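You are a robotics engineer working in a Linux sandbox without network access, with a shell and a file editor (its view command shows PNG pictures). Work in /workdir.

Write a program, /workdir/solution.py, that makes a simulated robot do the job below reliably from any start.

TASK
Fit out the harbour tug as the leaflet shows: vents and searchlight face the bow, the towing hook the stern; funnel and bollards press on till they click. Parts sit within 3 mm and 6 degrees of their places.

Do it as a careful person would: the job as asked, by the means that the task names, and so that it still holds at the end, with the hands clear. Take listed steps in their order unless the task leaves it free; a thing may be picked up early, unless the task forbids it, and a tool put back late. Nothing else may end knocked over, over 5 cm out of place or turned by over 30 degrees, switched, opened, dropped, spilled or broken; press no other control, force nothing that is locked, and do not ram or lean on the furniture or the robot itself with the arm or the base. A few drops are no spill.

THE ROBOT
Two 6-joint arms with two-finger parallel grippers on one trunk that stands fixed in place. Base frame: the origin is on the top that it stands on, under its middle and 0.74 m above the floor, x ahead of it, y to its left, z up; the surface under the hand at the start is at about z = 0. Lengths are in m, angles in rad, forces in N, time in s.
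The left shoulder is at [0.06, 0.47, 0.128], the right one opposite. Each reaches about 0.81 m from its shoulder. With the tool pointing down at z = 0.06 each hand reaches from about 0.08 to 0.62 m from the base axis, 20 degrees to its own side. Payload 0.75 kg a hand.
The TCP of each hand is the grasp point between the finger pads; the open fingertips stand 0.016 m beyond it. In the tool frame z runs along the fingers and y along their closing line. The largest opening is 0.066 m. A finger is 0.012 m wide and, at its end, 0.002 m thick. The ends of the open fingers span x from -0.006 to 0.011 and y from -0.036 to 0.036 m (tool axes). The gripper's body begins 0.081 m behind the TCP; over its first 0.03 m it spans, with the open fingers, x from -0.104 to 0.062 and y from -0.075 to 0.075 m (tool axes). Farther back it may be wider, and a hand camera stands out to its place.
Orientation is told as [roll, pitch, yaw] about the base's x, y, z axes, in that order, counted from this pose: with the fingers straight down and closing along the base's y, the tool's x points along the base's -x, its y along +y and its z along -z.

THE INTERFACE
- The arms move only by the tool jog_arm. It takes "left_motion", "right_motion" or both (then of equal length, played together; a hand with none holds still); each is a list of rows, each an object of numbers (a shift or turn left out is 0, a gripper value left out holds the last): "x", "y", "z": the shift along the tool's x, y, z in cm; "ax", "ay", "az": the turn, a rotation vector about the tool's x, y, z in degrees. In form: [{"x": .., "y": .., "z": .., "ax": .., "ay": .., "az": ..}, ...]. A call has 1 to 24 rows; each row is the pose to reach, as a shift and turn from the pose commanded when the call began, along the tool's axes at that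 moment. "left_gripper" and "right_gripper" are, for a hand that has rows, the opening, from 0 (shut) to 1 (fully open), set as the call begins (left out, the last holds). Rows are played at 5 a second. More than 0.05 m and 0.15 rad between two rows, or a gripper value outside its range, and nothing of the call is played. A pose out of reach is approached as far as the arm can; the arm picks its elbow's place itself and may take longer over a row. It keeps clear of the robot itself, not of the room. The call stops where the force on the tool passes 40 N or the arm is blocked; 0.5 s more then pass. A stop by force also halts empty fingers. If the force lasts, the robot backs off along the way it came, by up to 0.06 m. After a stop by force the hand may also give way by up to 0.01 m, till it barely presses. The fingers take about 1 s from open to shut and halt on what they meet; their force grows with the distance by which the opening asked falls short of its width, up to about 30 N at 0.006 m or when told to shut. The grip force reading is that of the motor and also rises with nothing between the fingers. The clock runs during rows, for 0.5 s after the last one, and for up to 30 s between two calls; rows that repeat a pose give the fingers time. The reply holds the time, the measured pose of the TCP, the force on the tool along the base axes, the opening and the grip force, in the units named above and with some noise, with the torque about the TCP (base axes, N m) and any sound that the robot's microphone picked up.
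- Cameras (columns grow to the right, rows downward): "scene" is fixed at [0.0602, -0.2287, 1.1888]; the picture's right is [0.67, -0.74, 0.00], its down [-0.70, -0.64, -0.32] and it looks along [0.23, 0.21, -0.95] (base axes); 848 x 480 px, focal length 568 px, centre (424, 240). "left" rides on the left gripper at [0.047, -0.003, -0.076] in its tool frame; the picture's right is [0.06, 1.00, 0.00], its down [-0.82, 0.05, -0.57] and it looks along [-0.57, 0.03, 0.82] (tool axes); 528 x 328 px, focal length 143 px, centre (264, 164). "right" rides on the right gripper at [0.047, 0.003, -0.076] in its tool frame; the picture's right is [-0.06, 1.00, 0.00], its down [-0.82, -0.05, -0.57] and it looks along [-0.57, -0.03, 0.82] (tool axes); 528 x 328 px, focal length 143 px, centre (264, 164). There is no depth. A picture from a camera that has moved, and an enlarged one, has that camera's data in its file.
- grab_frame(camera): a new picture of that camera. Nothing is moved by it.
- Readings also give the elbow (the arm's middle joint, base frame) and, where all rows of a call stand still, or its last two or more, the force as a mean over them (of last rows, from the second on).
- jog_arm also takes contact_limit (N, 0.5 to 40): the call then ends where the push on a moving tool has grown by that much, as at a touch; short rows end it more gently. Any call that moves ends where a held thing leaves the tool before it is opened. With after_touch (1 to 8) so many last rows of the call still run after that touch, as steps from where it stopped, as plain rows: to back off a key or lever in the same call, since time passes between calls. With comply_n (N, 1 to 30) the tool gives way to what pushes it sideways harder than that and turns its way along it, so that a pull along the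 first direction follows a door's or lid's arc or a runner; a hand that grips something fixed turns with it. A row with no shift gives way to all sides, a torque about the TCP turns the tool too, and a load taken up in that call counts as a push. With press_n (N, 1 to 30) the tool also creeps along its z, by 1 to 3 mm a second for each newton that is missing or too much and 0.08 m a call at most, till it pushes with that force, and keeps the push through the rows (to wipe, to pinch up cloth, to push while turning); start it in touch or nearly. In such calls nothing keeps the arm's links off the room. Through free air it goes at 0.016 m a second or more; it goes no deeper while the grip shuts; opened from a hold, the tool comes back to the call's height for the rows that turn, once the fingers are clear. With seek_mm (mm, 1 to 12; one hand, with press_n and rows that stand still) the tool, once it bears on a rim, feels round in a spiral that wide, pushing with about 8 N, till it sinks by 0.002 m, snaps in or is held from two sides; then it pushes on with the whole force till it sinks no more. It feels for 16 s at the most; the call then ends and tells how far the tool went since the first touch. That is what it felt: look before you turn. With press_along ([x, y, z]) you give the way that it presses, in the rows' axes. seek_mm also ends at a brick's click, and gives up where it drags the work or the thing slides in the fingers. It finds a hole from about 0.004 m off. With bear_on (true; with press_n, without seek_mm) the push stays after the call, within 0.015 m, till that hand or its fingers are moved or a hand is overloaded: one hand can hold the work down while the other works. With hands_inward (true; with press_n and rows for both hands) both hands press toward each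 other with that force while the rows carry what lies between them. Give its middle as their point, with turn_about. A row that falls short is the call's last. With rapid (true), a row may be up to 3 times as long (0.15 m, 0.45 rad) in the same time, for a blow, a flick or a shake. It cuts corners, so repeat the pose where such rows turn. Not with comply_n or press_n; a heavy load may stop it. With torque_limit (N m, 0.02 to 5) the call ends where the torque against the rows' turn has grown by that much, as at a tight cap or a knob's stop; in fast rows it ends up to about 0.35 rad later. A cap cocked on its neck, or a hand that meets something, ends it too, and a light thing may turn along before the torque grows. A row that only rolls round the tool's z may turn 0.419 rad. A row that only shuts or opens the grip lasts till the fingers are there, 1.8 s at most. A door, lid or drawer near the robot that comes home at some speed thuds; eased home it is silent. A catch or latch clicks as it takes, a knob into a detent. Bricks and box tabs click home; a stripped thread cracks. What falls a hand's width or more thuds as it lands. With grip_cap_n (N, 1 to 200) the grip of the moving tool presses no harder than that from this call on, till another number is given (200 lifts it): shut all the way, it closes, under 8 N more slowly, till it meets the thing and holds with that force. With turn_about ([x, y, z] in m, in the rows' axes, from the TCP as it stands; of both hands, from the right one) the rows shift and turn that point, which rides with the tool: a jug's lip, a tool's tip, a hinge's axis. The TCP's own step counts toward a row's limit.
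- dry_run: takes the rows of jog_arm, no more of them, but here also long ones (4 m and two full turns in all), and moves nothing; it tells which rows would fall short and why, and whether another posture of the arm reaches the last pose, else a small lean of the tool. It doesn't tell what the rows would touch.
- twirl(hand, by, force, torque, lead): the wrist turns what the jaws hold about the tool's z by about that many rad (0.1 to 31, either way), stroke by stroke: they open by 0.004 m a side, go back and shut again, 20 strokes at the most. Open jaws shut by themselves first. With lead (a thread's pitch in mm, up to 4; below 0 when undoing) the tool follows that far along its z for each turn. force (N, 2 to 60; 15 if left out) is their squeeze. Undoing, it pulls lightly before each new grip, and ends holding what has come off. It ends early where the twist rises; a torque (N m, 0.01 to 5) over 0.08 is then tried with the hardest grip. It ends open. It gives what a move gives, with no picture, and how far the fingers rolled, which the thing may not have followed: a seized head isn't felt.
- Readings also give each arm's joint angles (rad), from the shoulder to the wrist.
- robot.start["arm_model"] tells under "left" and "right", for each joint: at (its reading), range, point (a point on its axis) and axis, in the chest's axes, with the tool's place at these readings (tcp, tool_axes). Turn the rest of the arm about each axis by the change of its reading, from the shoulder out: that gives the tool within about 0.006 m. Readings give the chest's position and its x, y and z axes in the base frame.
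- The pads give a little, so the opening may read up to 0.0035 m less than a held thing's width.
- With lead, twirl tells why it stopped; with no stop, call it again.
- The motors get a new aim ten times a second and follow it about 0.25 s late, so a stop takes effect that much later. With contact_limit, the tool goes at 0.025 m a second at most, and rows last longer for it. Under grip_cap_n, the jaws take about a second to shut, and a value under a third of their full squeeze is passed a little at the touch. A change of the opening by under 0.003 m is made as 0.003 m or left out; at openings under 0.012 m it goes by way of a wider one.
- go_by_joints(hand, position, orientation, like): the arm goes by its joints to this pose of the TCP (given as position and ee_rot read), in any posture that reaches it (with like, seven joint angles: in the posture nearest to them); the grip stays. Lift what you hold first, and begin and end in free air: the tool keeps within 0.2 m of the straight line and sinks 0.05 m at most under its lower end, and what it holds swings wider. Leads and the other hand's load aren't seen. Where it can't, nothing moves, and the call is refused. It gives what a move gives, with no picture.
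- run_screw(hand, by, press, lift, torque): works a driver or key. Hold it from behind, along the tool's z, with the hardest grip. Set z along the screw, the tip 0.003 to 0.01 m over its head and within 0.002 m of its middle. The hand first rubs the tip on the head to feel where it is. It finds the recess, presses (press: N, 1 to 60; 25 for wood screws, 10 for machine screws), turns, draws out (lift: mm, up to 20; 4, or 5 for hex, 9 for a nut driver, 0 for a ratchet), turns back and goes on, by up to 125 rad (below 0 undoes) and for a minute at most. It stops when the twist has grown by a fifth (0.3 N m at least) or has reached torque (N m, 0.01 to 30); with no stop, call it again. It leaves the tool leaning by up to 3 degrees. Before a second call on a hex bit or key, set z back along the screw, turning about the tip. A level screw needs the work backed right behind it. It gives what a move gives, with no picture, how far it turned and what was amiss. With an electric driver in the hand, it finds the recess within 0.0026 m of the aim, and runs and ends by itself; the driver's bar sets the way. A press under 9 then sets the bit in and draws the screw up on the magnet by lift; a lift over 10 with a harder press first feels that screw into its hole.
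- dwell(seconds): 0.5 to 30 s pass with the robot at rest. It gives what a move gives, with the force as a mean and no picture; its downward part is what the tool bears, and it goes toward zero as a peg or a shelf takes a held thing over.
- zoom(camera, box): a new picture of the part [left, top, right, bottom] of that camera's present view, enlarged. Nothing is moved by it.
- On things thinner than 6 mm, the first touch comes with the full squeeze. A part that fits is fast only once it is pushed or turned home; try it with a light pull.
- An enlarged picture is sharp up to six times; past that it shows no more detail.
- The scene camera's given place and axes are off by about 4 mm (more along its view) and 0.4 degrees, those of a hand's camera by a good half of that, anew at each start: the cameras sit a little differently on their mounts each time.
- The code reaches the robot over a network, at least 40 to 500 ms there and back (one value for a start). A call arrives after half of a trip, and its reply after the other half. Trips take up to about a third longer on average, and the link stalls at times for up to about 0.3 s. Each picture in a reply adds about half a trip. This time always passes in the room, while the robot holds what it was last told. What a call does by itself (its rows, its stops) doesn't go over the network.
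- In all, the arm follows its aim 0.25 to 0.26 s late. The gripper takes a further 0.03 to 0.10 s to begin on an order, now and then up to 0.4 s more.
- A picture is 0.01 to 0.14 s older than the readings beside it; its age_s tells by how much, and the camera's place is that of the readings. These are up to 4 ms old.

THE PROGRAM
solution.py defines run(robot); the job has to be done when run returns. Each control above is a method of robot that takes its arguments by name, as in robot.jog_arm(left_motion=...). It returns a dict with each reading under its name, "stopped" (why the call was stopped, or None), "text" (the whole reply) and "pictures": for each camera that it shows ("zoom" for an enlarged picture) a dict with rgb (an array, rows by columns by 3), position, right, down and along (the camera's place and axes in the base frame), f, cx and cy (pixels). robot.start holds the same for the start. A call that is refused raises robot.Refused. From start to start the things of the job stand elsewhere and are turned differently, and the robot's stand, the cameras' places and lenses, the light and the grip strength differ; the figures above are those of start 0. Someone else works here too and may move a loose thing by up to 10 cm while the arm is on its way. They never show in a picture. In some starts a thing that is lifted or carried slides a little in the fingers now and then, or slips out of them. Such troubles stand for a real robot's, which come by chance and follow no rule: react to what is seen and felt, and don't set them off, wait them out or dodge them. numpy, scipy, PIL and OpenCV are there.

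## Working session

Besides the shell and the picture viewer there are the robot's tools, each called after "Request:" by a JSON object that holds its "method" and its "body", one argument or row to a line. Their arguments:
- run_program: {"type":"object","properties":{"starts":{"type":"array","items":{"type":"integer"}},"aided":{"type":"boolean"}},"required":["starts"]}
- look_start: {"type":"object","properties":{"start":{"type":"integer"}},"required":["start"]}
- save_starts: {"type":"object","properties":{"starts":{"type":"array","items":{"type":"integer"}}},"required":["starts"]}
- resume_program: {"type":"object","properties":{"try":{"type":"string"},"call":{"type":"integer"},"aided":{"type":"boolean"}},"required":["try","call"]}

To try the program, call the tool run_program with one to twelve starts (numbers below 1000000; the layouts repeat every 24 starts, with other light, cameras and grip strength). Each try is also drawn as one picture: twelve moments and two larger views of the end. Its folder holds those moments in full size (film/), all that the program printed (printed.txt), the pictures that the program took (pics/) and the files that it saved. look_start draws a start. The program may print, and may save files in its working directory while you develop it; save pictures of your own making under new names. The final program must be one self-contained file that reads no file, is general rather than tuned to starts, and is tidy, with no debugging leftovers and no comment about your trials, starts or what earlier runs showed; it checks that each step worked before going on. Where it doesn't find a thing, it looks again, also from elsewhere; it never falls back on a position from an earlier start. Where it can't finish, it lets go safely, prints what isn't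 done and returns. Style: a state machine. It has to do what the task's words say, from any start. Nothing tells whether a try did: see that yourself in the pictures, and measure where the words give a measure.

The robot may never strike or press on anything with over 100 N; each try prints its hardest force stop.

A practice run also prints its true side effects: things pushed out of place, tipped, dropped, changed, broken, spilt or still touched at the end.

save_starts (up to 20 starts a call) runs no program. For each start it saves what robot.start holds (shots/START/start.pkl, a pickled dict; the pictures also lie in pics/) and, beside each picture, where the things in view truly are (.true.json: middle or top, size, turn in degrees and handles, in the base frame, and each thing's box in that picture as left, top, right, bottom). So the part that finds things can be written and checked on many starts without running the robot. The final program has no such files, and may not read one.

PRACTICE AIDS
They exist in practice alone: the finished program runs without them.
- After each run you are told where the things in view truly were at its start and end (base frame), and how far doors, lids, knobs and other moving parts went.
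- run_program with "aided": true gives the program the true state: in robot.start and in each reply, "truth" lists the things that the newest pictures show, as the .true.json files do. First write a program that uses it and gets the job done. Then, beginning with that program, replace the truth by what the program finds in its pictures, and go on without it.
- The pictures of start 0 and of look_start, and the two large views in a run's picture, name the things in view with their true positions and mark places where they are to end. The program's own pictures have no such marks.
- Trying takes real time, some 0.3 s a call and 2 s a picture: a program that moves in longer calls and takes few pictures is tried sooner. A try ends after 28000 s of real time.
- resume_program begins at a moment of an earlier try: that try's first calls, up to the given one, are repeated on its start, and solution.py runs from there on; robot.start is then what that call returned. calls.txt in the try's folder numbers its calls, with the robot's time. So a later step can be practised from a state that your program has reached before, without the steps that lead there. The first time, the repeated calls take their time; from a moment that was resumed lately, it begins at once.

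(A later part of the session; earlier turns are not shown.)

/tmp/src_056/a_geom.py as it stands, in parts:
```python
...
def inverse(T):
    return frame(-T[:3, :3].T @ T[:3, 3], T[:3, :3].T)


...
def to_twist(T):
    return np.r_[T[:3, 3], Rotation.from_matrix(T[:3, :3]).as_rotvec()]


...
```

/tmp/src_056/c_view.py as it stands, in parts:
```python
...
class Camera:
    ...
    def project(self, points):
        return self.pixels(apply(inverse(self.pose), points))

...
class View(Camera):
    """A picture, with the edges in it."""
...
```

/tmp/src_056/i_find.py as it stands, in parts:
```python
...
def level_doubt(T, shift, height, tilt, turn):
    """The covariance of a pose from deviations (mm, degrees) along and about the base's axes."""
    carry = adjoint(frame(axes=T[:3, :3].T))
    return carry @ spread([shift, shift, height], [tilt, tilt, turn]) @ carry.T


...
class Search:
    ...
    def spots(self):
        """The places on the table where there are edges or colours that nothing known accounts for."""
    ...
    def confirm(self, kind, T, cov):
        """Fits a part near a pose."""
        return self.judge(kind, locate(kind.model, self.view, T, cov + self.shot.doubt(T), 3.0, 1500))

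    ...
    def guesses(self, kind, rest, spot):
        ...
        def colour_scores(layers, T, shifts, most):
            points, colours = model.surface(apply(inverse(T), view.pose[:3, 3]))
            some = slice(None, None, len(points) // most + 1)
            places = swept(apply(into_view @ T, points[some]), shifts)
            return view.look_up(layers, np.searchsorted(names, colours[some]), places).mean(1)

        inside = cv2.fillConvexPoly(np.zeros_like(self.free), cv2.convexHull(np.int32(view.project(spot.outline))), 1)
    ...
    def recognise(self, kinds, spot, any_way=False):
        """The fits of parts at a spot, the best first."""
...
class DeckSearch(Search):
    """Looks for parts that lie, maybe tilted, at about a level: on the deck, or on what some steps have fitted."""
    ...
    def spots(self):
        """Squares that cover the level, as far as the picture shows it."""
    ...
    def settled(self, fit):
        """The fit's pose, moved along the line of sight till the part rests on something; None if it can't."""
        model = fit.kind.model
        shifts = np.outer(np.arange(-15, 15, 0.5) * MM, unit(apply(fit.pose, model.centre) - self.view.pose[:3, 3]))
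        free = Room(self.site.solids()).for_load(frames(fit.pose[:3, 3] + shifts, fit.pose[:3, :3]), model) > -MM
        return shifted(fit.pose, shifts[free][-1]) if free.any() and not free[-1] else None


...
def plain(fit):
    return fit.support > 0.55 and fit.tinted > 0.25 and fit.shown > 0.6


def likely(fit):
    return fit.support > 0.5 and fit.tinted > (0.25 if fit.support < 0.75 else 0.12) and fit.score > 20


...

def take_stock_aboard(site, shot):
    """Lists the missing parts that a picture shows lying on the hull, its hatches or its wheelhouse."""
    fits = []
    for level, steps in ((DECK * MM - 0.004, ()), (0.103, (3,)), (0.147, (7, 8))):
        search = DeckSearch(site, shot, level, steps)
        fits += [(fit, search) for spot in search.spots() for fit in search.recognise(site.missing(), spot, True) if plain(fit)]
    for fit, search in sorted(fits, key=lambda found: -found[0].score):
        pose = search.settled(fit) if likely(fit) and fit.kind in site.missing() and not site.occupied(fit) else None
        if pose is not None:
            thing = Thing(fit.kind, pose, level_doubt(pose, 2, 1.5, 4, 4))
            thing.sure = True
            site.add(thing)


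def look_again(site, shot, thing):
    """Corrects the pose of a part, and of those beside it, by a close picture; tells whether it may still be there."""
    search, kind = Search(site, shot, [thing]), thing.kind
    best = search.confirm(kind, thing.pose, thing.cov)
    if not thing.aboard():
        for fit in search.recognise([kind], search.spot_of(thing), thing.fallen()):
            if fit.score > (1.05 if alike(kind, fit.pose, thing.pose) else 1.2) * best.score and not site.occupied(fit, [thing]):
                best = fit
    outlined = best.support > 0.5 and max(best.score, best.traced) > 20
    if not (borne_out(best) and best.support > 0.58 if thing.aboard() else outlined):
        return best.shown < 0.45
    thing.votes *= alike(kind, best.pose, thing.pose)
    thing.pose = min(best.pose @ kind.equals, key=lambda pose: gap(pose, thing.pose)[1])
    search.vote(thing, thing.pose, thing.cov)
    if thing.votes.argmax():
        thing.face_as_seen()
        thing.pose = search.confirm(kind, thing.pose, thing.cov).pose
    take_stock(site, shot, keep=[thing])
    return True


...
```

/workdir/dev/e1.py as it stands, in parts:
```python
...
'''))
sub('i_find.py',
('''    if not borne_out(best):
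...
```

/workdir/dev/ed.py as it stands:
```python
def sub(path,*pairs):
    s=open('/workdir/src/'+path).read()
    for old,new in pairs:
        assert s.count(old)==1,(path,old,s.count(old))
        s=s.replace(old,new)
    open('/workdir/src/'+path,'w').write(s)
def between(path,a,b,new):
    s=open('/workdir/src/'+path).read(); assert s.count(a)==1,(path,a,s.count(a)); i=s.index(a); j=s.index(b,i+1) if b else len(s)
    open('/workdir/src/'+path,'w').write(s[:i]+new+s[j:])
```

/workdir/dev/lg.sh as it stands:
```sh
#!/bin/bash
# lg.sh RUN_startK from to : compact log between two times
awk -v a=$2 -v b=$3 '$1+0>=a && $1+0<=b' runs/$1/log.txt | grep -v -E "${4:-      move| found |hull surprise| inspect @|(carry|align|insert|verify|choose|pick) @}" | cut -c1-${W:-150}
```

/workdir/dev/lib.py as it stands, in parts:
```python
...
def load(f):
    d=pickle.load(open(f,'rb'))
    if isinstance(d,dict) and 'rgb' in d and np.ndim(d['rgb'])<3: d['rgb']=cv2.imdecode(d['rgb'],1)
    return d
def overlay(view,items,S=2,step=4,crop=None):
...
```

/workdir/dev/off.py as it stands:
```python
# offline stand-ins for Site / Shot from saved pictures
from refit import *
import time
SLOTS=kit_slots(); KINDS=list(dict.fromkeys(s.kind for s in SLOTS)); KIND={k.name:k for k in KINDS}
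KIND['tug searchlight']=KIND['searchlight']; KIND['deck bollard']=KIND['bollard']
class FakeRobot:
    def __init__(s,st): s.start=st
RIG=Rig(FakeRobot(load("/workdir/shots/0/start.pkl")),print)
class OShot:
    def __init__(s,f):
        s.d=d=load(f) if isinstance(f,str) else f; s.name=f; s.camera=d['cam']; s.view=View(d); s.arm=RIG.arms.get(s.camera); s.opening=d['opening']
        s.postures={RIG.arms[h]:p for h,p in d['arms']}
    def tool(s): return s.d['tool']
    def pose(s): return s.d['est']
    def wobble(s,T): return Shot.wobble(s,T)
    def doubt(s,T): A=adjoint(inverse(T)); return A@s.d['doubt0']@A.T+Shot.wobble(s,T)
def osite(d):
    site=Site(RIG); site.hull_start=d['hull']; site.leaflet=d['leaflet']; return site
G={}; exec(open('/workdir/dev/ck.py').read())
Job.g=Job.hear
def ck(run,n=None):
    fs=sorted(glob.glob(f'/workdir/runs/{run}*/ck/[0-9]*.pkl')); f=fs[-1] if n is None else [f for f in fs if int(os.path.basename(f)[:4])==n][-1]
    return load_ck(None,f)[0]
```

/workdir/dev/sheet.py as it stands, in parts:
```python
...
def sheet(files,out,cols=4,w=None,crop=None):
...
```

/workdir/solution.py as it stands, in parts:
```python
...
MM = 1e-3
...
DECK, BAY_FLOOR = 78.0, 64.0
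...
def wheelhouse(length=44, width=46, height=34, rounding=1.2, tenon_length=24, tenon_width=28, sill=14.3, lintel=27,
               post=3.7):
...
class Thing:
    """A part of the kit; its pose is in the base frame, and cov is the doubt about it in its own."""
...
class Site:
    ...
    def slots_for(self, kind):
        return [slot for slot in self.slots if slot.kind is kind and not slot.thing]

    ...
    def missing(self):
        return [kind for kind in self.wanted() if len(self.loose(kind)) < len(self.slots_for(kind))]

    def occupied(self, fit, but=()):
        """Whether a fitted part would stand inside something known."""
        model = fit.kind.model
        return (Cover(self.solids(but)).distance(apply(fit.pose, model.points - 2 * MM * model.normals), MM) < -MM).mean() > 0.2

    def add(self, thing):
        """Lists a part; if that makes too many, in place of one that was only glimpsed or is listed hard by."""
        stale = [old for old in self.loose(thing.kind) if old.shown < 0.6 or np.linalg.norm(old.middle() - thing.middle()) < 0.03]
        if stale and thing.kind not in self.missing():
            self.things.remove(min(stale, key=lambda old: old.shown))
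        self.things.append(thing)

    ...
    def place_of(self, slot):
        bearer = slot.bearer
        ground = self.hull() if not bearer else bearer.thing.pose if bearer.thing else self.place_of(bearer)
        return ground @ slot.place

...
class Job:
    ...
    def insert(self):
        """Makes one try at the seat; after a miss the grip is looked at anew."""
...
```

```bash
cd /workdir; ls runs/*/events.txt | wc -l; cat runs/*/events.txt | grep -E "held thing left|is gone from" | sed -E 's/^[0-9]+s TROUBLE //; s/ (stopped|the part).*//' | sort | uniq -c | sort -rn; grep -l -E "held thing left|is gone from" runs/*/events.txt | wc -l; grep -H -E "(mast|funnel|searchlight|roof).*(held thing left|is gone from)" runs/*/events.txt | cut -c1-90; W=160 dev/lg.sh 057_start3279 260 1290 "      move|hull surprise|(search_deck|inspect|carry|align|insert|verify|choose|pick) @" | head -40
```

```text
200
      7 carry drive motor
      7 carry ballast weight
      6 carry funnel
      4 carry bollard
      3 pick bollard
      3 carry wheelhouse roof
      3 carry engine casing
      2 carry deckhouse
      1 pick wheelhouse roof
      1 pick lifeboat
      1 pick engine casing
      1 carry wheelhouse
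      1 carry battery pack
      1 align bollard
33
runs/025_start32/events.txt:1140s TROUBLE carry funnel stopped in row 7 (left hand): the h
runs/027_start44/events.txt:782s TROUBLE carry funnel stopped in row 1 (left hand): the he
runs/027_start45/events.txt:1134s TROUBLE pick wheelhouse roof stopped in row 3 (right han
runs/030_start1004/events.txt:1102s TROUBLE carry funnel stopped in row 4 (left hand): the
runs/031_start1024/events.txt:928s TROUBLE carry funnel stopped in row 1 (right hand): the
runs/031_start1024/events.txt:951s TROUBLE carry funnel stopped in row 5 (right hand): the
runs/034_start1052/events.txt:1109s TROUBLE carry wheelhouse roof stopped in row 7 (right 
runs/035_start2016/events.txt:1182s TROUBLE carry wheelhouse roof stopped in row 5 (right 
runs/035_start2020/events.txt:990s TROUBLE carry wheelhouse roof stopped in row 11 (right 
runs/047_start2053/events.txt:1053s TROUBLE carry funnel stopped in row 1 (right hand): th
 263.5    ground [ 0.2  0.4 -0.   0.   0.   0.1]
 263.5    #94 seated True ballast weight sup0.71 n194 tint0.32 sh1.00 s54 [-0.4  0.3  0.2 -0.3 -1.  -0.1] v [-300.]
 263.5    INJECT 0 ballast weight
 263.5 mend @199
 263.5 EVENT mend ballast weight
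 263.5 look_about @199
 263.5 EVENT look_about ballast weight
 263.5    #95 found ballast weight [295.  75.  98.] up1.0 sh1.00 True
 263.5 plan_move @201
 263.5 approach @201 ballast weight left w26 [6d o14 c0.3 sk0|0d o14 c0.0] seat [295.  75.  98.]
 276.4    #97 confirm ballast weight sup0.56 n152 tint0.18 sh1.00 s14 [ 3.4 -7.3  1.8  0.2  0.5  1.3]
 276.4 look_about @205
 276.4 EVENT look_about ballast weight
 276.4    #98 found ballast weight [314.  37.  81.] up-0.0 sh1.00 True
 276.4 plan_move @207
 276.4 approach @207 ballast weight left w22 [2d o14 c0.0 sk0|0d o14 c0.0] stage [314.  37.  81.]
 285.6    #100 confirm ballast weight sup0.69 n139 tint0.77 sh1.00 s66 [ 0.7 -8.3  2.  -0.1  0.7 -0.3]
 293.7 EVENT    grasp False ballast weight w 25.7 of 22.0
 296.6 look_about @217
 296.6 EVENT look_about ballast weight
 296.6 survey @219
 360.4    #150 found bollard [  15. -188.    7.] up-0.0 sh1.00 True
 444.1    #216 found bollard [  94. -123.    7.] up-0.0 sh1.00 True
 750.3 survey @723
 851.2    #571 found bollard [  22. -184.    9.] up-0.0 sh1.00 True
 909.7    #616 found bollard [  95. -122.    9.] up-0.0 sh1.00 True
1229.2    #866 found ballast weight [315.  33.  75.] up1.0 sh1.00 True
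1229.2 plan_move @1216
1229.2 approach @1216 ballast weight left w26 [5d o14 c0.1 sk0|0d o14 c0.0] seat [315.  33.  75.]
1239.0    #867 confirm ballast weight sup0.93 n133 tint0.76 sh1.00 s94 [-0.5  3.3 -0.4  6.7  1.3 -1.4]
1247.5    grasp True ballast weight w 25.4 of 26.0
1249.4    #868 grip sup0.73 n183 tint0.59 sh1.00 s63 [-2.2  0.  -0.  -1.1 -1.  -0.4] w 25.4
1249.4    ground [-0.2 -0.1  0.1  0.   0.  -0. ]
1254.4    bear 2.5 left 1.2 at [-1.2  0.1  2.4 -0.5  0.2 -0.1]
1255.5    TRY ballast weight False 1 [-2.4  1.5  6.5 -0.1  0.4 -0.3] rise 6.6 lean 2
1255.5    #870 grip sup0.77 n186 tint0.52 sh1.00 s64 [ 0.5  0.1 -0.4  0.4 -0.5 -0.4] w 25.4
1259.6    bear 2.5 left -1.3 at [ 0.5  0.  -0.1 -0.1 -0.2  0.2]
1261.1    bear 13.0 left -1.2 at [ 0.1  0.4 -1.2  0.  -0.1  0.2]
1261.1    #871 grip sup0.82 n150 tint0.66 sh1.00 s58 [ 0.1 -0.  -0.8 -0.1 -0.4  0.7] w 25.7
1261.1    TRY ballast weight True 2 [ 0.1  0.4 -0.4 -0.3 -0.2 -0.5] rise -0.3 lean 2
```

```bash
cd /workdir; grep -n -A8 "def surface" src/b_shape.py; cat > /tmp/e4.py <<'E'
import sys; sys.path.insert(0,'/workdir/dev')
from ed import *
between('i_find.py','def take_stock_aboard','def look_again','''def take_stock_aboard(site, shot):
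    """Lists the missing parts that a picture shows in their seats, or lying on the hull, its hatches or its wheelhouse."""
    searches = [DeckSearch(site, shot, *level) for level in ((DECK * MM - 0.004, ()), (0.103, (3,)), (0.147, (7, 8)))]
    seats = [(kind, site.place_of(slot)) for kind in site.missing() for slot in site.slots_for(kind)]
    seated = [searches[0].confirm(kind, T, level_doubt(T, 1, 0.5, 1, 4)) for kind, T in seats]
    lying = [fit for search in searches for spot in search.spots() for fit in search.recognise(site.missing(), spot, True)]
    for fit in seated + sorted(lying, key=lambda fit: -fit.score):
        if plain(fit) and likely(fit) and fit.kind in site.missing() and not site.occupied(fit):
            pose = fit.pose if fit in seated else searches[0].settled(fit)
            if pose is not None:
                thing = Thing(fit.kind, pose, level_doubt(pose, 2, 1.5, 4, 4))
                thing.sure = True
                site.add(thing)


''')
sub('i_find.py',('''colours[some]), places).mean(1)
''','''colours[some]), places).sum(1) / max(len(colours[some]), 1)
'''))
E
python3 /tmp/e4.py; dev/mk.sh; python3 dev/names.py solution.py
cat > dev/x2.py <<'E'
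# seat hypotheses on saved pictures: hits with the part present / absent
from off import *
import collections
res=collections.defaultdict(list)
for run in sys.argv[1:]:
  for f in sorted(glob.glob(f'/workdir/runs/{run}/d/*_verify.pkl')):
    d=load(f)
    if d['cam']=='scene': continue
    site=osite(d); K={s.kind.name:s.kind for s in site.slots}; shot=OShot(d)
    TH={}
    for n,p,c,s,g,cur in d['things']:
        if s is not None:
            t=Thing(K[n],p,c); t.slot=site.slots[s]; t.slot.thing=t; site.things.append(t); TH[s]=t
    site.greys={d['cam']:np.array([120.,120,120])}
    search=DeckSearch(site,shot,DECK*MM-.004,())
    nxt=[s for s in site.slots if not s.thing][:4]
    for slot in nxt:
        T=site.place_of(slot); fit=search.confirm(slot.kind,T,level_doubt(T,1,.5,1,4))
        if fit.shown>.6: res[slot.kind.name,'absent'].append((plain(fit) and likely(fit),fit.support))
    t=TH.get(d['slot'])
    if t:
        site.things.remove(t); slot=t.slot; slot.thing=None; search=DeckSearch(site,shot,DECK*MM-.004,())
        T=site.place_of(slot); fit=search.confirm(slot.kind,T,level_doubt(T,1,.5,1,4))
        if fit.shown>.6: res[slot.kind.name,'there'].append((plain(fit) and likely(fit),fit.support))
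for k in sorted(res):
    a=np.array(res[k],float); print(k,len(a),'hits',int(a[:,0].sum()),'sup',a[:,1].min().round(2),a[:,1].max().round(2))
E
time python3 dev/x2.py 056_start3247 056_start3248 056_start3249
```

```text
189:    def surface(self, eye):
190-        """The visible surface points that have a colour, and their colours."""
191-        keep = ((unit(eye - self.points) * self.normals).sum(1) > 0.3) & (self.colours != "")
192-        keep[keep] = ~self.cover.hides(self.points[keep], eye, 0.2 * MM, self.bearer[keep])
193-        return self.points[keep], self.colours[keep]
194-
attrs never read []
long lines []
('anchor winch', 'absent') 4 hits 0 sup 0.15 0.41
('anchor winch', 'there') 12 hits 9 sup 0.62 0.73
('ballast weight', 'absent') 3 hits 3 sup 0.63 0.82
('ballast weight', 'there') 12 hits 12 sup 0.77 0.89
('battery pack', 'absent') 4 hits 0 sup 0.6 0.9
('battery pack', 'there') 12 hits 12 sup 0.66 0.88
('bollard', 'absent') 44 hits 0 sup 0.11 0.34
('bollard', 'there') 72 hits 31 sup 0.51 0.89
('cowl vent', 'absent') 15 hits 0 sup 0.11 0.27
('cowl vent', 'there') 36 hits 27 sup 0.48 0.75
('deckhouse', 'absent') 16 hits 0 sup 0.23 0.44
('deckhouse', 'there') 12 hits 12 sup 0.82 0.9
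('drive motor', 'there') 12 hits 12 sup 0.58 0.82
('engine casing', 'absent') 25 hits 0 sup 0.18 0.52
('engine casing', 'there') 12 hits 12 sup 0.62 0.77
('funnel', 'absent') 9 hits 0 sup 0.07 0.22
('funnel', 'there') 27 hits 16 sup 0.73 0.9
('lifeboat', 'absent') 5 hits 0 sup 0.26 0.37
('lifeboat', 'there') 12 hits 12 sup 0.85 0.97
('mast', 'absent') 16 hits 0 sup 0.06 0.33
('mast', 'there') 12 hits 12 sup 0.62 0.74
('radio receiver', 'absent') 5 hits 0 sup 0.4 0.6
('radio receiver', 'there') 12 hits 12 sup 0.72 0.9
('searchlight', 'absent') 38 hits 0 sup 0.08 0.47
('searchlight', 'there') 18 hits 18 sup 0.64 0.79
('towing post', 'absent') 5 hits 0 sup 0.23 0.48
('towing post', 'there') 12 hits 12 sup 0.59 0.8
('wheelhouse', 'absent') 10 hits 0 sup 0.11 0.38
('wheelhouse', 'there') 18 hits 18 sup 0.56 0.8
('wheelhouse roof', 'absent') 21 hits 0 sup 0.13 0.54
('wheelhouse roof', 'there') 18 hits 15 sup 0.65 0.85
real	1m3.611s
user	1m46.802s
sys	0m1.089s
```

```bash
cd /workdir; cat dev/show.py; grep -n -A8 "def ballast_weight" src/d_things.py; grep -n -B2 -A32 "^def hull\|^def tug_hull" src/d_things.py | head -70; grep -h "seated True" runs/05[0-7]*/log.txt | sed -E 's/.*seated True (.*) sup([0-9.]+) n[0-9]+ tint([0-9.]+).*/\1,\3/' | sort -t, -k1,1 -k2,2n | awk -F, '{n[$1]++; if(n[$1]<=4) s[$1]=s[$1]" "$2} END{for(k in n) print k,n[k],s[k]}'
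```

```text
# show.py run n n n ... [-o]: pictures with overlay of believed things
from off import *
run=sys.argv[1]; ims=[]; W=int(os.environ.get('W',528))
for n in sys.argv[2:]:
    f=glob.glob(f'runs/{run}*/d/{int(n):03d}_*.pkl')[0]; d=load(f); v=View(d,d['est'])
    items=[(KIND[t[0]].model,t[1] if t[4] is None else d['tool']@t[4]) for t in d['things'] if t[5] and (t[4] is None or d['tool'] is not None)] if os.environ.get('O') else []
    im=overlay(v,items,1,6) if items else v.rgb[...,::-1].copy()
    cv2.putText(im,os.path.basename(f)[:-4],(3,14),0,.5,(0,255,255),1); ims.append(im)
sheet(ims,'t1.png',min(len(ims),int(os.environ.get('C',3))),W)
76:def ballast_weight(length=33.9, width=25.8, height=22, rounding=1):
77-    return Model([block(length, width, 0, height, "lead", rounding)])
78-
79-
80-def battery_pack(length=34.4, width=19, height=25.9, rounding=2.5, strap=5.6):
81-    return Model([block(length, width, 0, height, "blue", rounding),
82-                  block(strap, width + 0.6, 0.5, height + 0.4, "white", 0.8)])
83-
84-
34-
35-
36:def hull_model():
37-    """The hull on its stand: x runs to the bow, from between the hatches; z runs up from the table."""
38-    stations = np.arange(23)
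39-    x = 8 - 220 * np.cos(np.pi * stations / 22)
40-    y = [0, 12.84, 24.88, 36, 45.79, 54, 60.41, 64.97, 67.89, 69.41, 69.9, 69.9, 69.69, 68.09, 64.74, 59.3, 51.99,
41-         43.14, 33.12, 23.07, 13.26, 5.18, 0]
42-    z = DECK + np.interp(stations, [0, 12, 13, 14, 15, 16, 17, 18, 19, 22],
43-                         [6.94, 7.38, 8.15, 9.52, 11.2, 13.17, 15.29, 17.62, 19.12, 22.03])
44-    half = np.c_[x, y, z]
45-    outer = np.r_[half, half[-2:0:-1] * [1, -1, 1]]
46-    faces, corners = (unit(np.cross(UP, np.roll(outer, -1, 0) - np.roll(outer, k, 0))) for k in (0, 1))
47-    inner = outer - 3.15 * corners
48-    lines = [drawn_lines(inner, UP, tone=(0, 0, 1)), drawn_lines(outer, UP, faces, crease=0, tone=[-0.33] * 3)]
49-    lines += [drawn_lines(oblong(DECK, 93, 59, side * 50.5), UP, tone=(-1, 0, 0.6)) for side in (1, -1)]
50-    fittings = [pin(6, DECK, 8, x, side * y) for x, y in ((-157, 37), (130, 40)) for side in (1, -1)]
51-    fittings += [stud(length, width, DECK, 8, x)
52-                 for x, length, width in ((-167, 22, 6), (-111, 6, 6), (118, 6, 6), (163, 8, 18))]
53-    plan = outer[:, :2]
54-    rail = [prism(np.r_[plan[[k - 1, k]], inner[[k, k - 1], :2]], DECK, outer[[k - 1, k, k, k - 1], 2])
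55-            for k in range(len(outer))]
56-    deck = [prism(clipped(plan + 2 * corners[:, :2], low, high), BAY_FLOOR, DECK) for low, high in (
57-        ((-300, -99), (-97, 99)), ((97, -99), (300, 99)), ((-97, 29.5), (97, 99)), ((-97, -99), (97, -29.5)),
58-        ((-4, -30), (4, 30)))]
59-    body = Solid([np.c_[plan[::2] * scale, np.full(22, z)] for z, scale in (
60-        (12, (0.72, 0.45)), (25, (0.85, 0.73)), (45, (0.96, 0.97)), (BAY_FLOOR, (1.0, 1.05)))])
61-    return Model(fittings, lines, rail + deck + [body, block(296, 96, 0, 8, x=4), block(350, 30, 0, 20, x=4)])
62-
63-
64-def clipped(outline, low, high):
65-    """The part of a convex outline that lies within a box."""
66-    box = np.float32([low, (high[0], low[1]), high, (low[0], high[1])])
67-    return cv2.intersectConvexConvex(np.float32(outline), box)[1][:, 0].astype(float)
68-
wheelhouse roof 170  0.71 0.71 0.72 0.72
searchlight 159  0.65 0.65 0.66 0.68
funnel 240  0.14 0.14 0.15 0.16
anchor winch 149  0.22 0.33 0.33 0.34
bollard 692  0.01 0.02 0.03 0.03
battery pack 148  0.18 0.18 0.19 0.20
lifeboat 147  0.22 0.23 0.32 0.37
engine casing 216  0.72 0.73 0.74 0.74
deckhouse 259  0.27 0.31 0.32 0.33
ballast weight 148  0.32 0.34 0.34 0.35
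drive motor 152  0.28 0.30 0.31 0.32
cowl vent 468  0.16 0.17 0.18 0.18
radio receiver 152  0.36 0.39 0.39 0.40
mast 139  0.35 0.37 0.37 0.37
wheelhouse 168  0.33 0.35 0.37 0.38
towing post 145  0.23 0.24 0.27 0.28
```

```bash
cd /workdir; cat > dev/x3.py <<'E'
from off import *
ims=[]
for run in sys.argv[1:]:
  for f in sorted(glob.glob(f'/workdir/runs/{run}/d/*_verify.pkl'))[:4]:
    d=load(f)
    site=osite(d); K={s.kind.name:s.kind for s in site.slots}; shot=OShot(d)
    for n,p,c,s,g,cur in d['things']:
        if s is not None:
            t=Thing(K[n],p,c); t.slot=site.slots[s]; t.slot.thing=t; site.things.append(t)
    site.greys={d['cam']:np.array([120.,120,120])}
    search=DeckSearch(site,shot,DECK*MM-.004,())
    for slot in [s for s in site.slots[:3] if not s.thing][:1]:
        T=site.place_of(slot); fit=search.confirm(slot.kind,T,level_doubt(T,1,.5,1,4))
        if fit.shown>.6:
            print(f[-16:],slot.kind.name,round(fit.support,2),round(fit.tinted,2),round(fit.score),(to_twist(inverse(T)@fit.pose)*[1e3,1e3,1e3,57,57,57]).round(1))
            v=View(d,d['est']); im=overlay(v,[(slot.kind.model,fit.pose)],2,6); c=np.int32(v.project(fit.pose[:3,3])*2)
            im=cv2.copyMakeBorder(im,200,200,200,200,0); ims.append(im[c[1]+80:c[1]+320,c[0]+40:c[0]+360])
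sheet(ims,'t1.png',4,380)
E
python3 dev/x3.py 056_start3247 056_start3248 056_start3249 056_start3250
```

```text
d/069_verify.pkl ballast weight 0.63 0.54 55 [-5.7 -0.9 -0.1 -0.1 -0.  -0.7]
d/075_verify.pkl battery pack 0.6 0.02 12 [-0.  -0.5  0.1 -0.  -0.   1. ]
d/085_verify.pkl ballast weight 0.82 0.56 69 [ 0.8  0.5  0.7 -0.1  0.  -0. ]
d/104_verify.pkl battery pack 0.9 0.17 22 [-3.   4.2 -0.  -0.2  0.1 -0.1]
d/069_verify.pkl ballast weight 0.82 0.62 54 [-5.6  2.8  0.4 -0.1 -0.2 -0.1]
d/075_verify.pkl battery pack 0.81 0.18 16 [ 4.6  0.3  0.3 -0.   0.3  0.4]
d/066_verify.pkl ballast weight 0.52 0.33 24 [-1.8  8.5 -0.7 -0.2 -0.1  0.4]
d/067_verify.pkl ballast weight 0.51 0.11 -1 [-3.5  0.3 -0.1  0.  -1.9  1.7]
d/068_verify.pkl ballast weight 0.78 0.61 76 [ 6.2  0.6  0.9 -0.1  0.2  0.3]
d/069_verify.pkl ballast weight 0.88 0.56 53 [ 5.5  0.7  0.1  0.   0.3 -0. ]
```

View /workdir/t1.png

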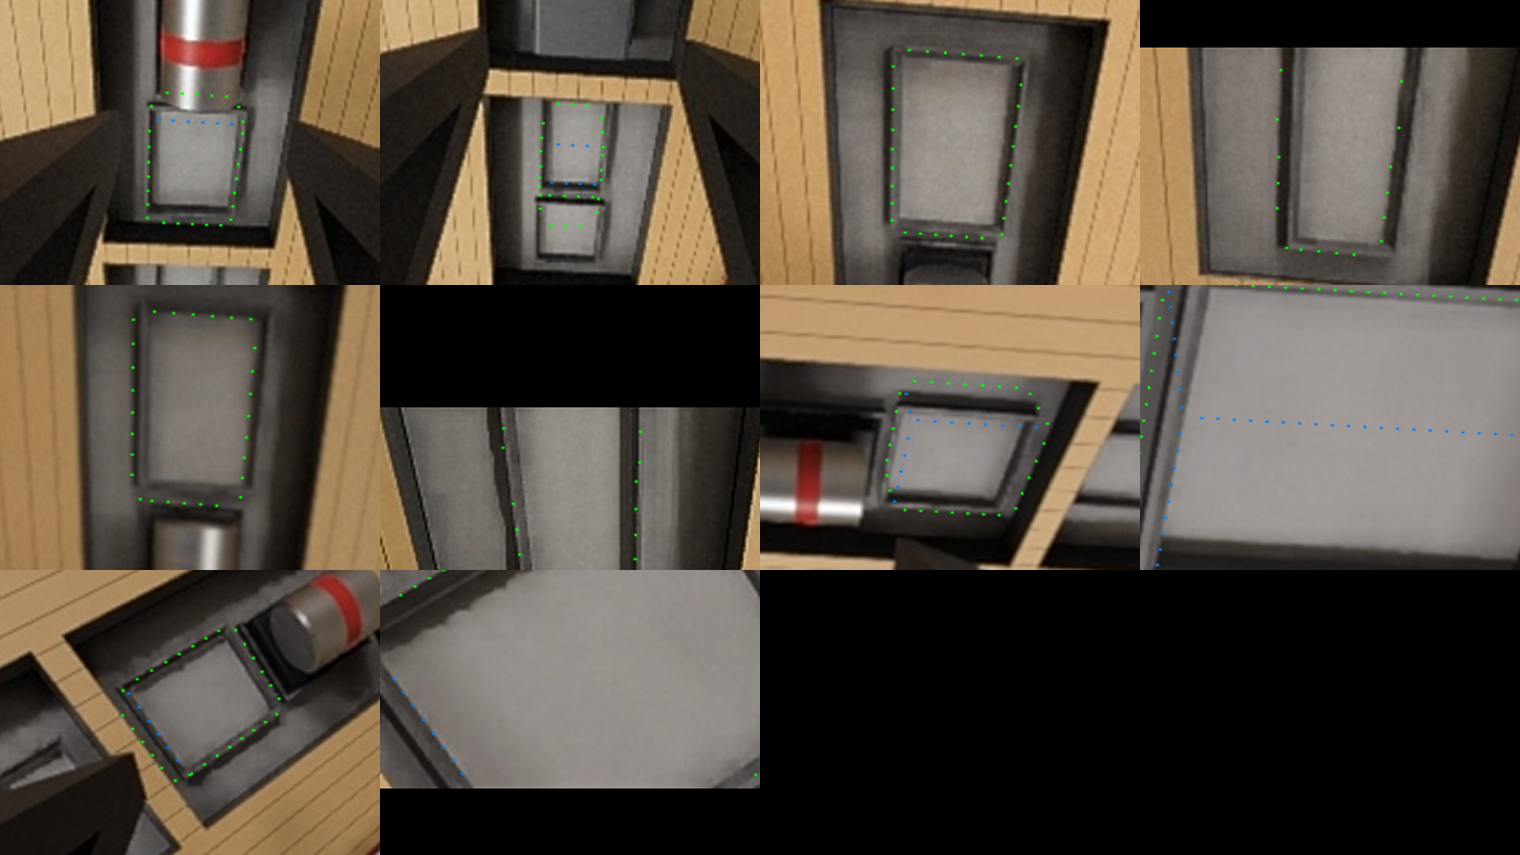

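```bash
cd /workdir && diff -r /tmp/src_056 src; grep -n "def take_stock_aboard" -A60 src/i_find.py
```

```text
diff -r /tmp/src_056/i_find.py src/i_find.py
146c146
<             return view.look_up(layers, np.searchsorted(names, colours[some]), places).mean(1)
---
>             return view.look_up(layers, np.searchsorted(names, colours[some]), places).sum(1) / max(len(colours[some]), 1)
285,295c285,296
<     """Lists the missing parts that a picture shows lying on the hull, its hatches or its wheelhouse."""
<     fits = []
<     for level, steps in ((DECK * MM - 0.004, ()), (0.103, (3,)), (0.147, (7, 8))):
<         search = DeckSearch(site, shot, level, steps)
<         fits += [(fit, search) for spot in search.spots() for fit in search.recognise(site.missing(), spot, True) if plain(fit)]
<     for fit, search in sorted(fits, key=lambda found: -found[0].score):
<         pose = search.settled(fit) if likely(fit) and fit.kind in site.missing() and not site.occupied(fit) else None
<         if pose is not None:
<             thing = Thing(fit.kind, pose, level_doubt(pose, 2, 1.5, 4, 4))
<             thing.sure = True
<             site.add(thing)
---
>     """Lists the missing parts that a picture shows in their seats, or lying on the hull, its hatches or its wheelhouse."""
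>     searches = [DeckSearch(site, shot, *level) for level in ((DECK * MM - 0.004, ()), (0.103, (3,)), (0.147, (7, 8)))]
>     seats = [(kind, site.place_of(slot)) for kind in site.missing() for slot in site.slots_for(kind)]
>     seated = [searches[0].confirm(kind, T, level_doubt(T, 1, 0.5, 1, 4)) for kind, T in seats]
>     lying = [fit for search in searches for spot in search.spots() for fit in search.recognise(site.missing(), spot, True)]
>     for fit in seated + sorted(lying, key=lambda fit: -fit.score):
>         if plain(fit) and likely(fit) and fit.kind in site.missing() and not site.occupied(fit):
>             pose = fit.pose if fit in seated else searches[0].settled(fit)
>             if pose is not None:
>                 thing = Thing(fit.kind, pose, level_doubt(pose, 2, 1.5, 4, 4))
>                 thing.sure = True
>                 site.add(thing)
284:def take_stock_aboard(site, shot):
285-    """Lists the missing parts that a picture shows in their seats, or lying on the hull, its hatches or its wheelhouse."""
286-    searches = [DeckSearch(site, shot, *level) for level in ((DECK * MM - 0.004, ()), (0.103, (3,)), (0.147, (7, 8)))]
287-    seats = [(kind, site.place_of(slot)) for kind in site.missing() for slot in site.slots_for(kind)]
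288-    seated = [searches[0].confirm(kind, T, level_doubt(T, 1, 0.5, 1, 4)) for kind, T in seats]
289-    lying = [fit for search in searches for spot in search.spots() for fit in search.recognise(site.missing(), spot, True)]
290-    for fit in seated + sorted(lying, key=lambda fit: -fit.score):
291-        if plain(fit) and likely(fit) and fit.kind in site.missing() and not site.occupied(fit):
292-            pose = fit.pose if fit in seated else searches[0].settled(fit)
293-            if pose is not None:
294-                thing = Thing(fit.kind, pose, level_doubt(pose, 2, 1.5, 4, 4))
295-                thing.sure = True
296-                site.add(thing)
297-
298-
299-def look_again(site, shot, thing):
300-    """Corrects the pose of a part, and of those beside it, by a close picture; tells whether it may still be there."""
301-    search, kind = Search(site, shot, [thing]), thing.kind
302-    best = search.confirm(kind, thing.pose, thing.cov)
303-    if not thing.aboard():
304-        for fit in search.recognise([kind], search.spot_of(thing), thing.fallen()):
305-            if fit.score > (1.05 if alike(kind, fit.pose, thing.pose) else 1.2) * best.score and not site.occupied(fit, [thing]):
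306-                best = fit
307-    outlined = best.support > 0.5 and max(best.score, best.traced) > 20
308-    if not (borne_out(best) and best.support > 0.58 if thing.aboard() else outlined):
309-        return best.shown < 0.45
310-    thing.votes *= alike(kind, best.pose, thing.pose)
311-    thing.pose = min(best.pose @ kind.equals, key=lambda pose: gap(pose, thing.pose)[1])
312-    search.vote(thing, thing.pose, thing.cov)
313-    if thing.votes.argmax():
314-        thing.face_as_seen()
315-        thing.pose = search.confirm(kind, thing.pose, thing.cov).pose
316-    take_stock(site, shot, keep=[thing])
317-    return True
318-
319-
320-def scan(site, camera, any_way=False):
321-    """Looks over the table with one camera, and more closely at whatever is unknown or unsure."""
322-    rig = site.rig
323-    wide = Search(site, rig.shoot(camera))
324-    eye, framed = wide.view.pose[:3, 3], []
325-    clear = wide.view.sees(site.unseen, 0.012, 20) & (np.linalg.norm(site.unseen - eye, axis=1) < wide.view.f / 380)
326-    site.unseen = site.unseen[~clear]
327-    spots = [spot for spot in wide.spots() if site.missing() and wide.scale(spot.middle) > 300]
328-    if camera in rig.arms:
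329-        spots += [wide.spot_of(thing) for thing in site.loose() if not thing.sure and unit(eye - thing.middle())[2] > 0.8
330-                  and site.view(wide.shot, [thing]).sees(thing.skin()).mean() > 0.5]
331-    for spot in spots:
332-        if not any(view.frames(spot.outline, 25).all() for view in framed):
333-            shot = rig.shoot(camera, np.r_[spot.outline, spot.outline + 0.015 * UP], 0.025, 6.0)
334-            take_stock(site, shot, any_way)
335-            framed.append(shot.sight())
336-
337-
338-def table_points(site):
339-    """Points all over the bare table, a little above it."""
340-    steps = [np.arange(low + 0.02, high - 0.04, 0.02) for low, high in WORK_AREA.T]
341-    grid = np.stack(np.meshgrid(*steps, [0.01]), -1).reshape(-1, 3)
342-    if site.leaflet is not None:
343-        local = apply(inverse(site.leaflet), grid)
344-        grid = grid[(local[:, 0] < 0) | (np.abs(local[:, 1]) > 0.21)]
```

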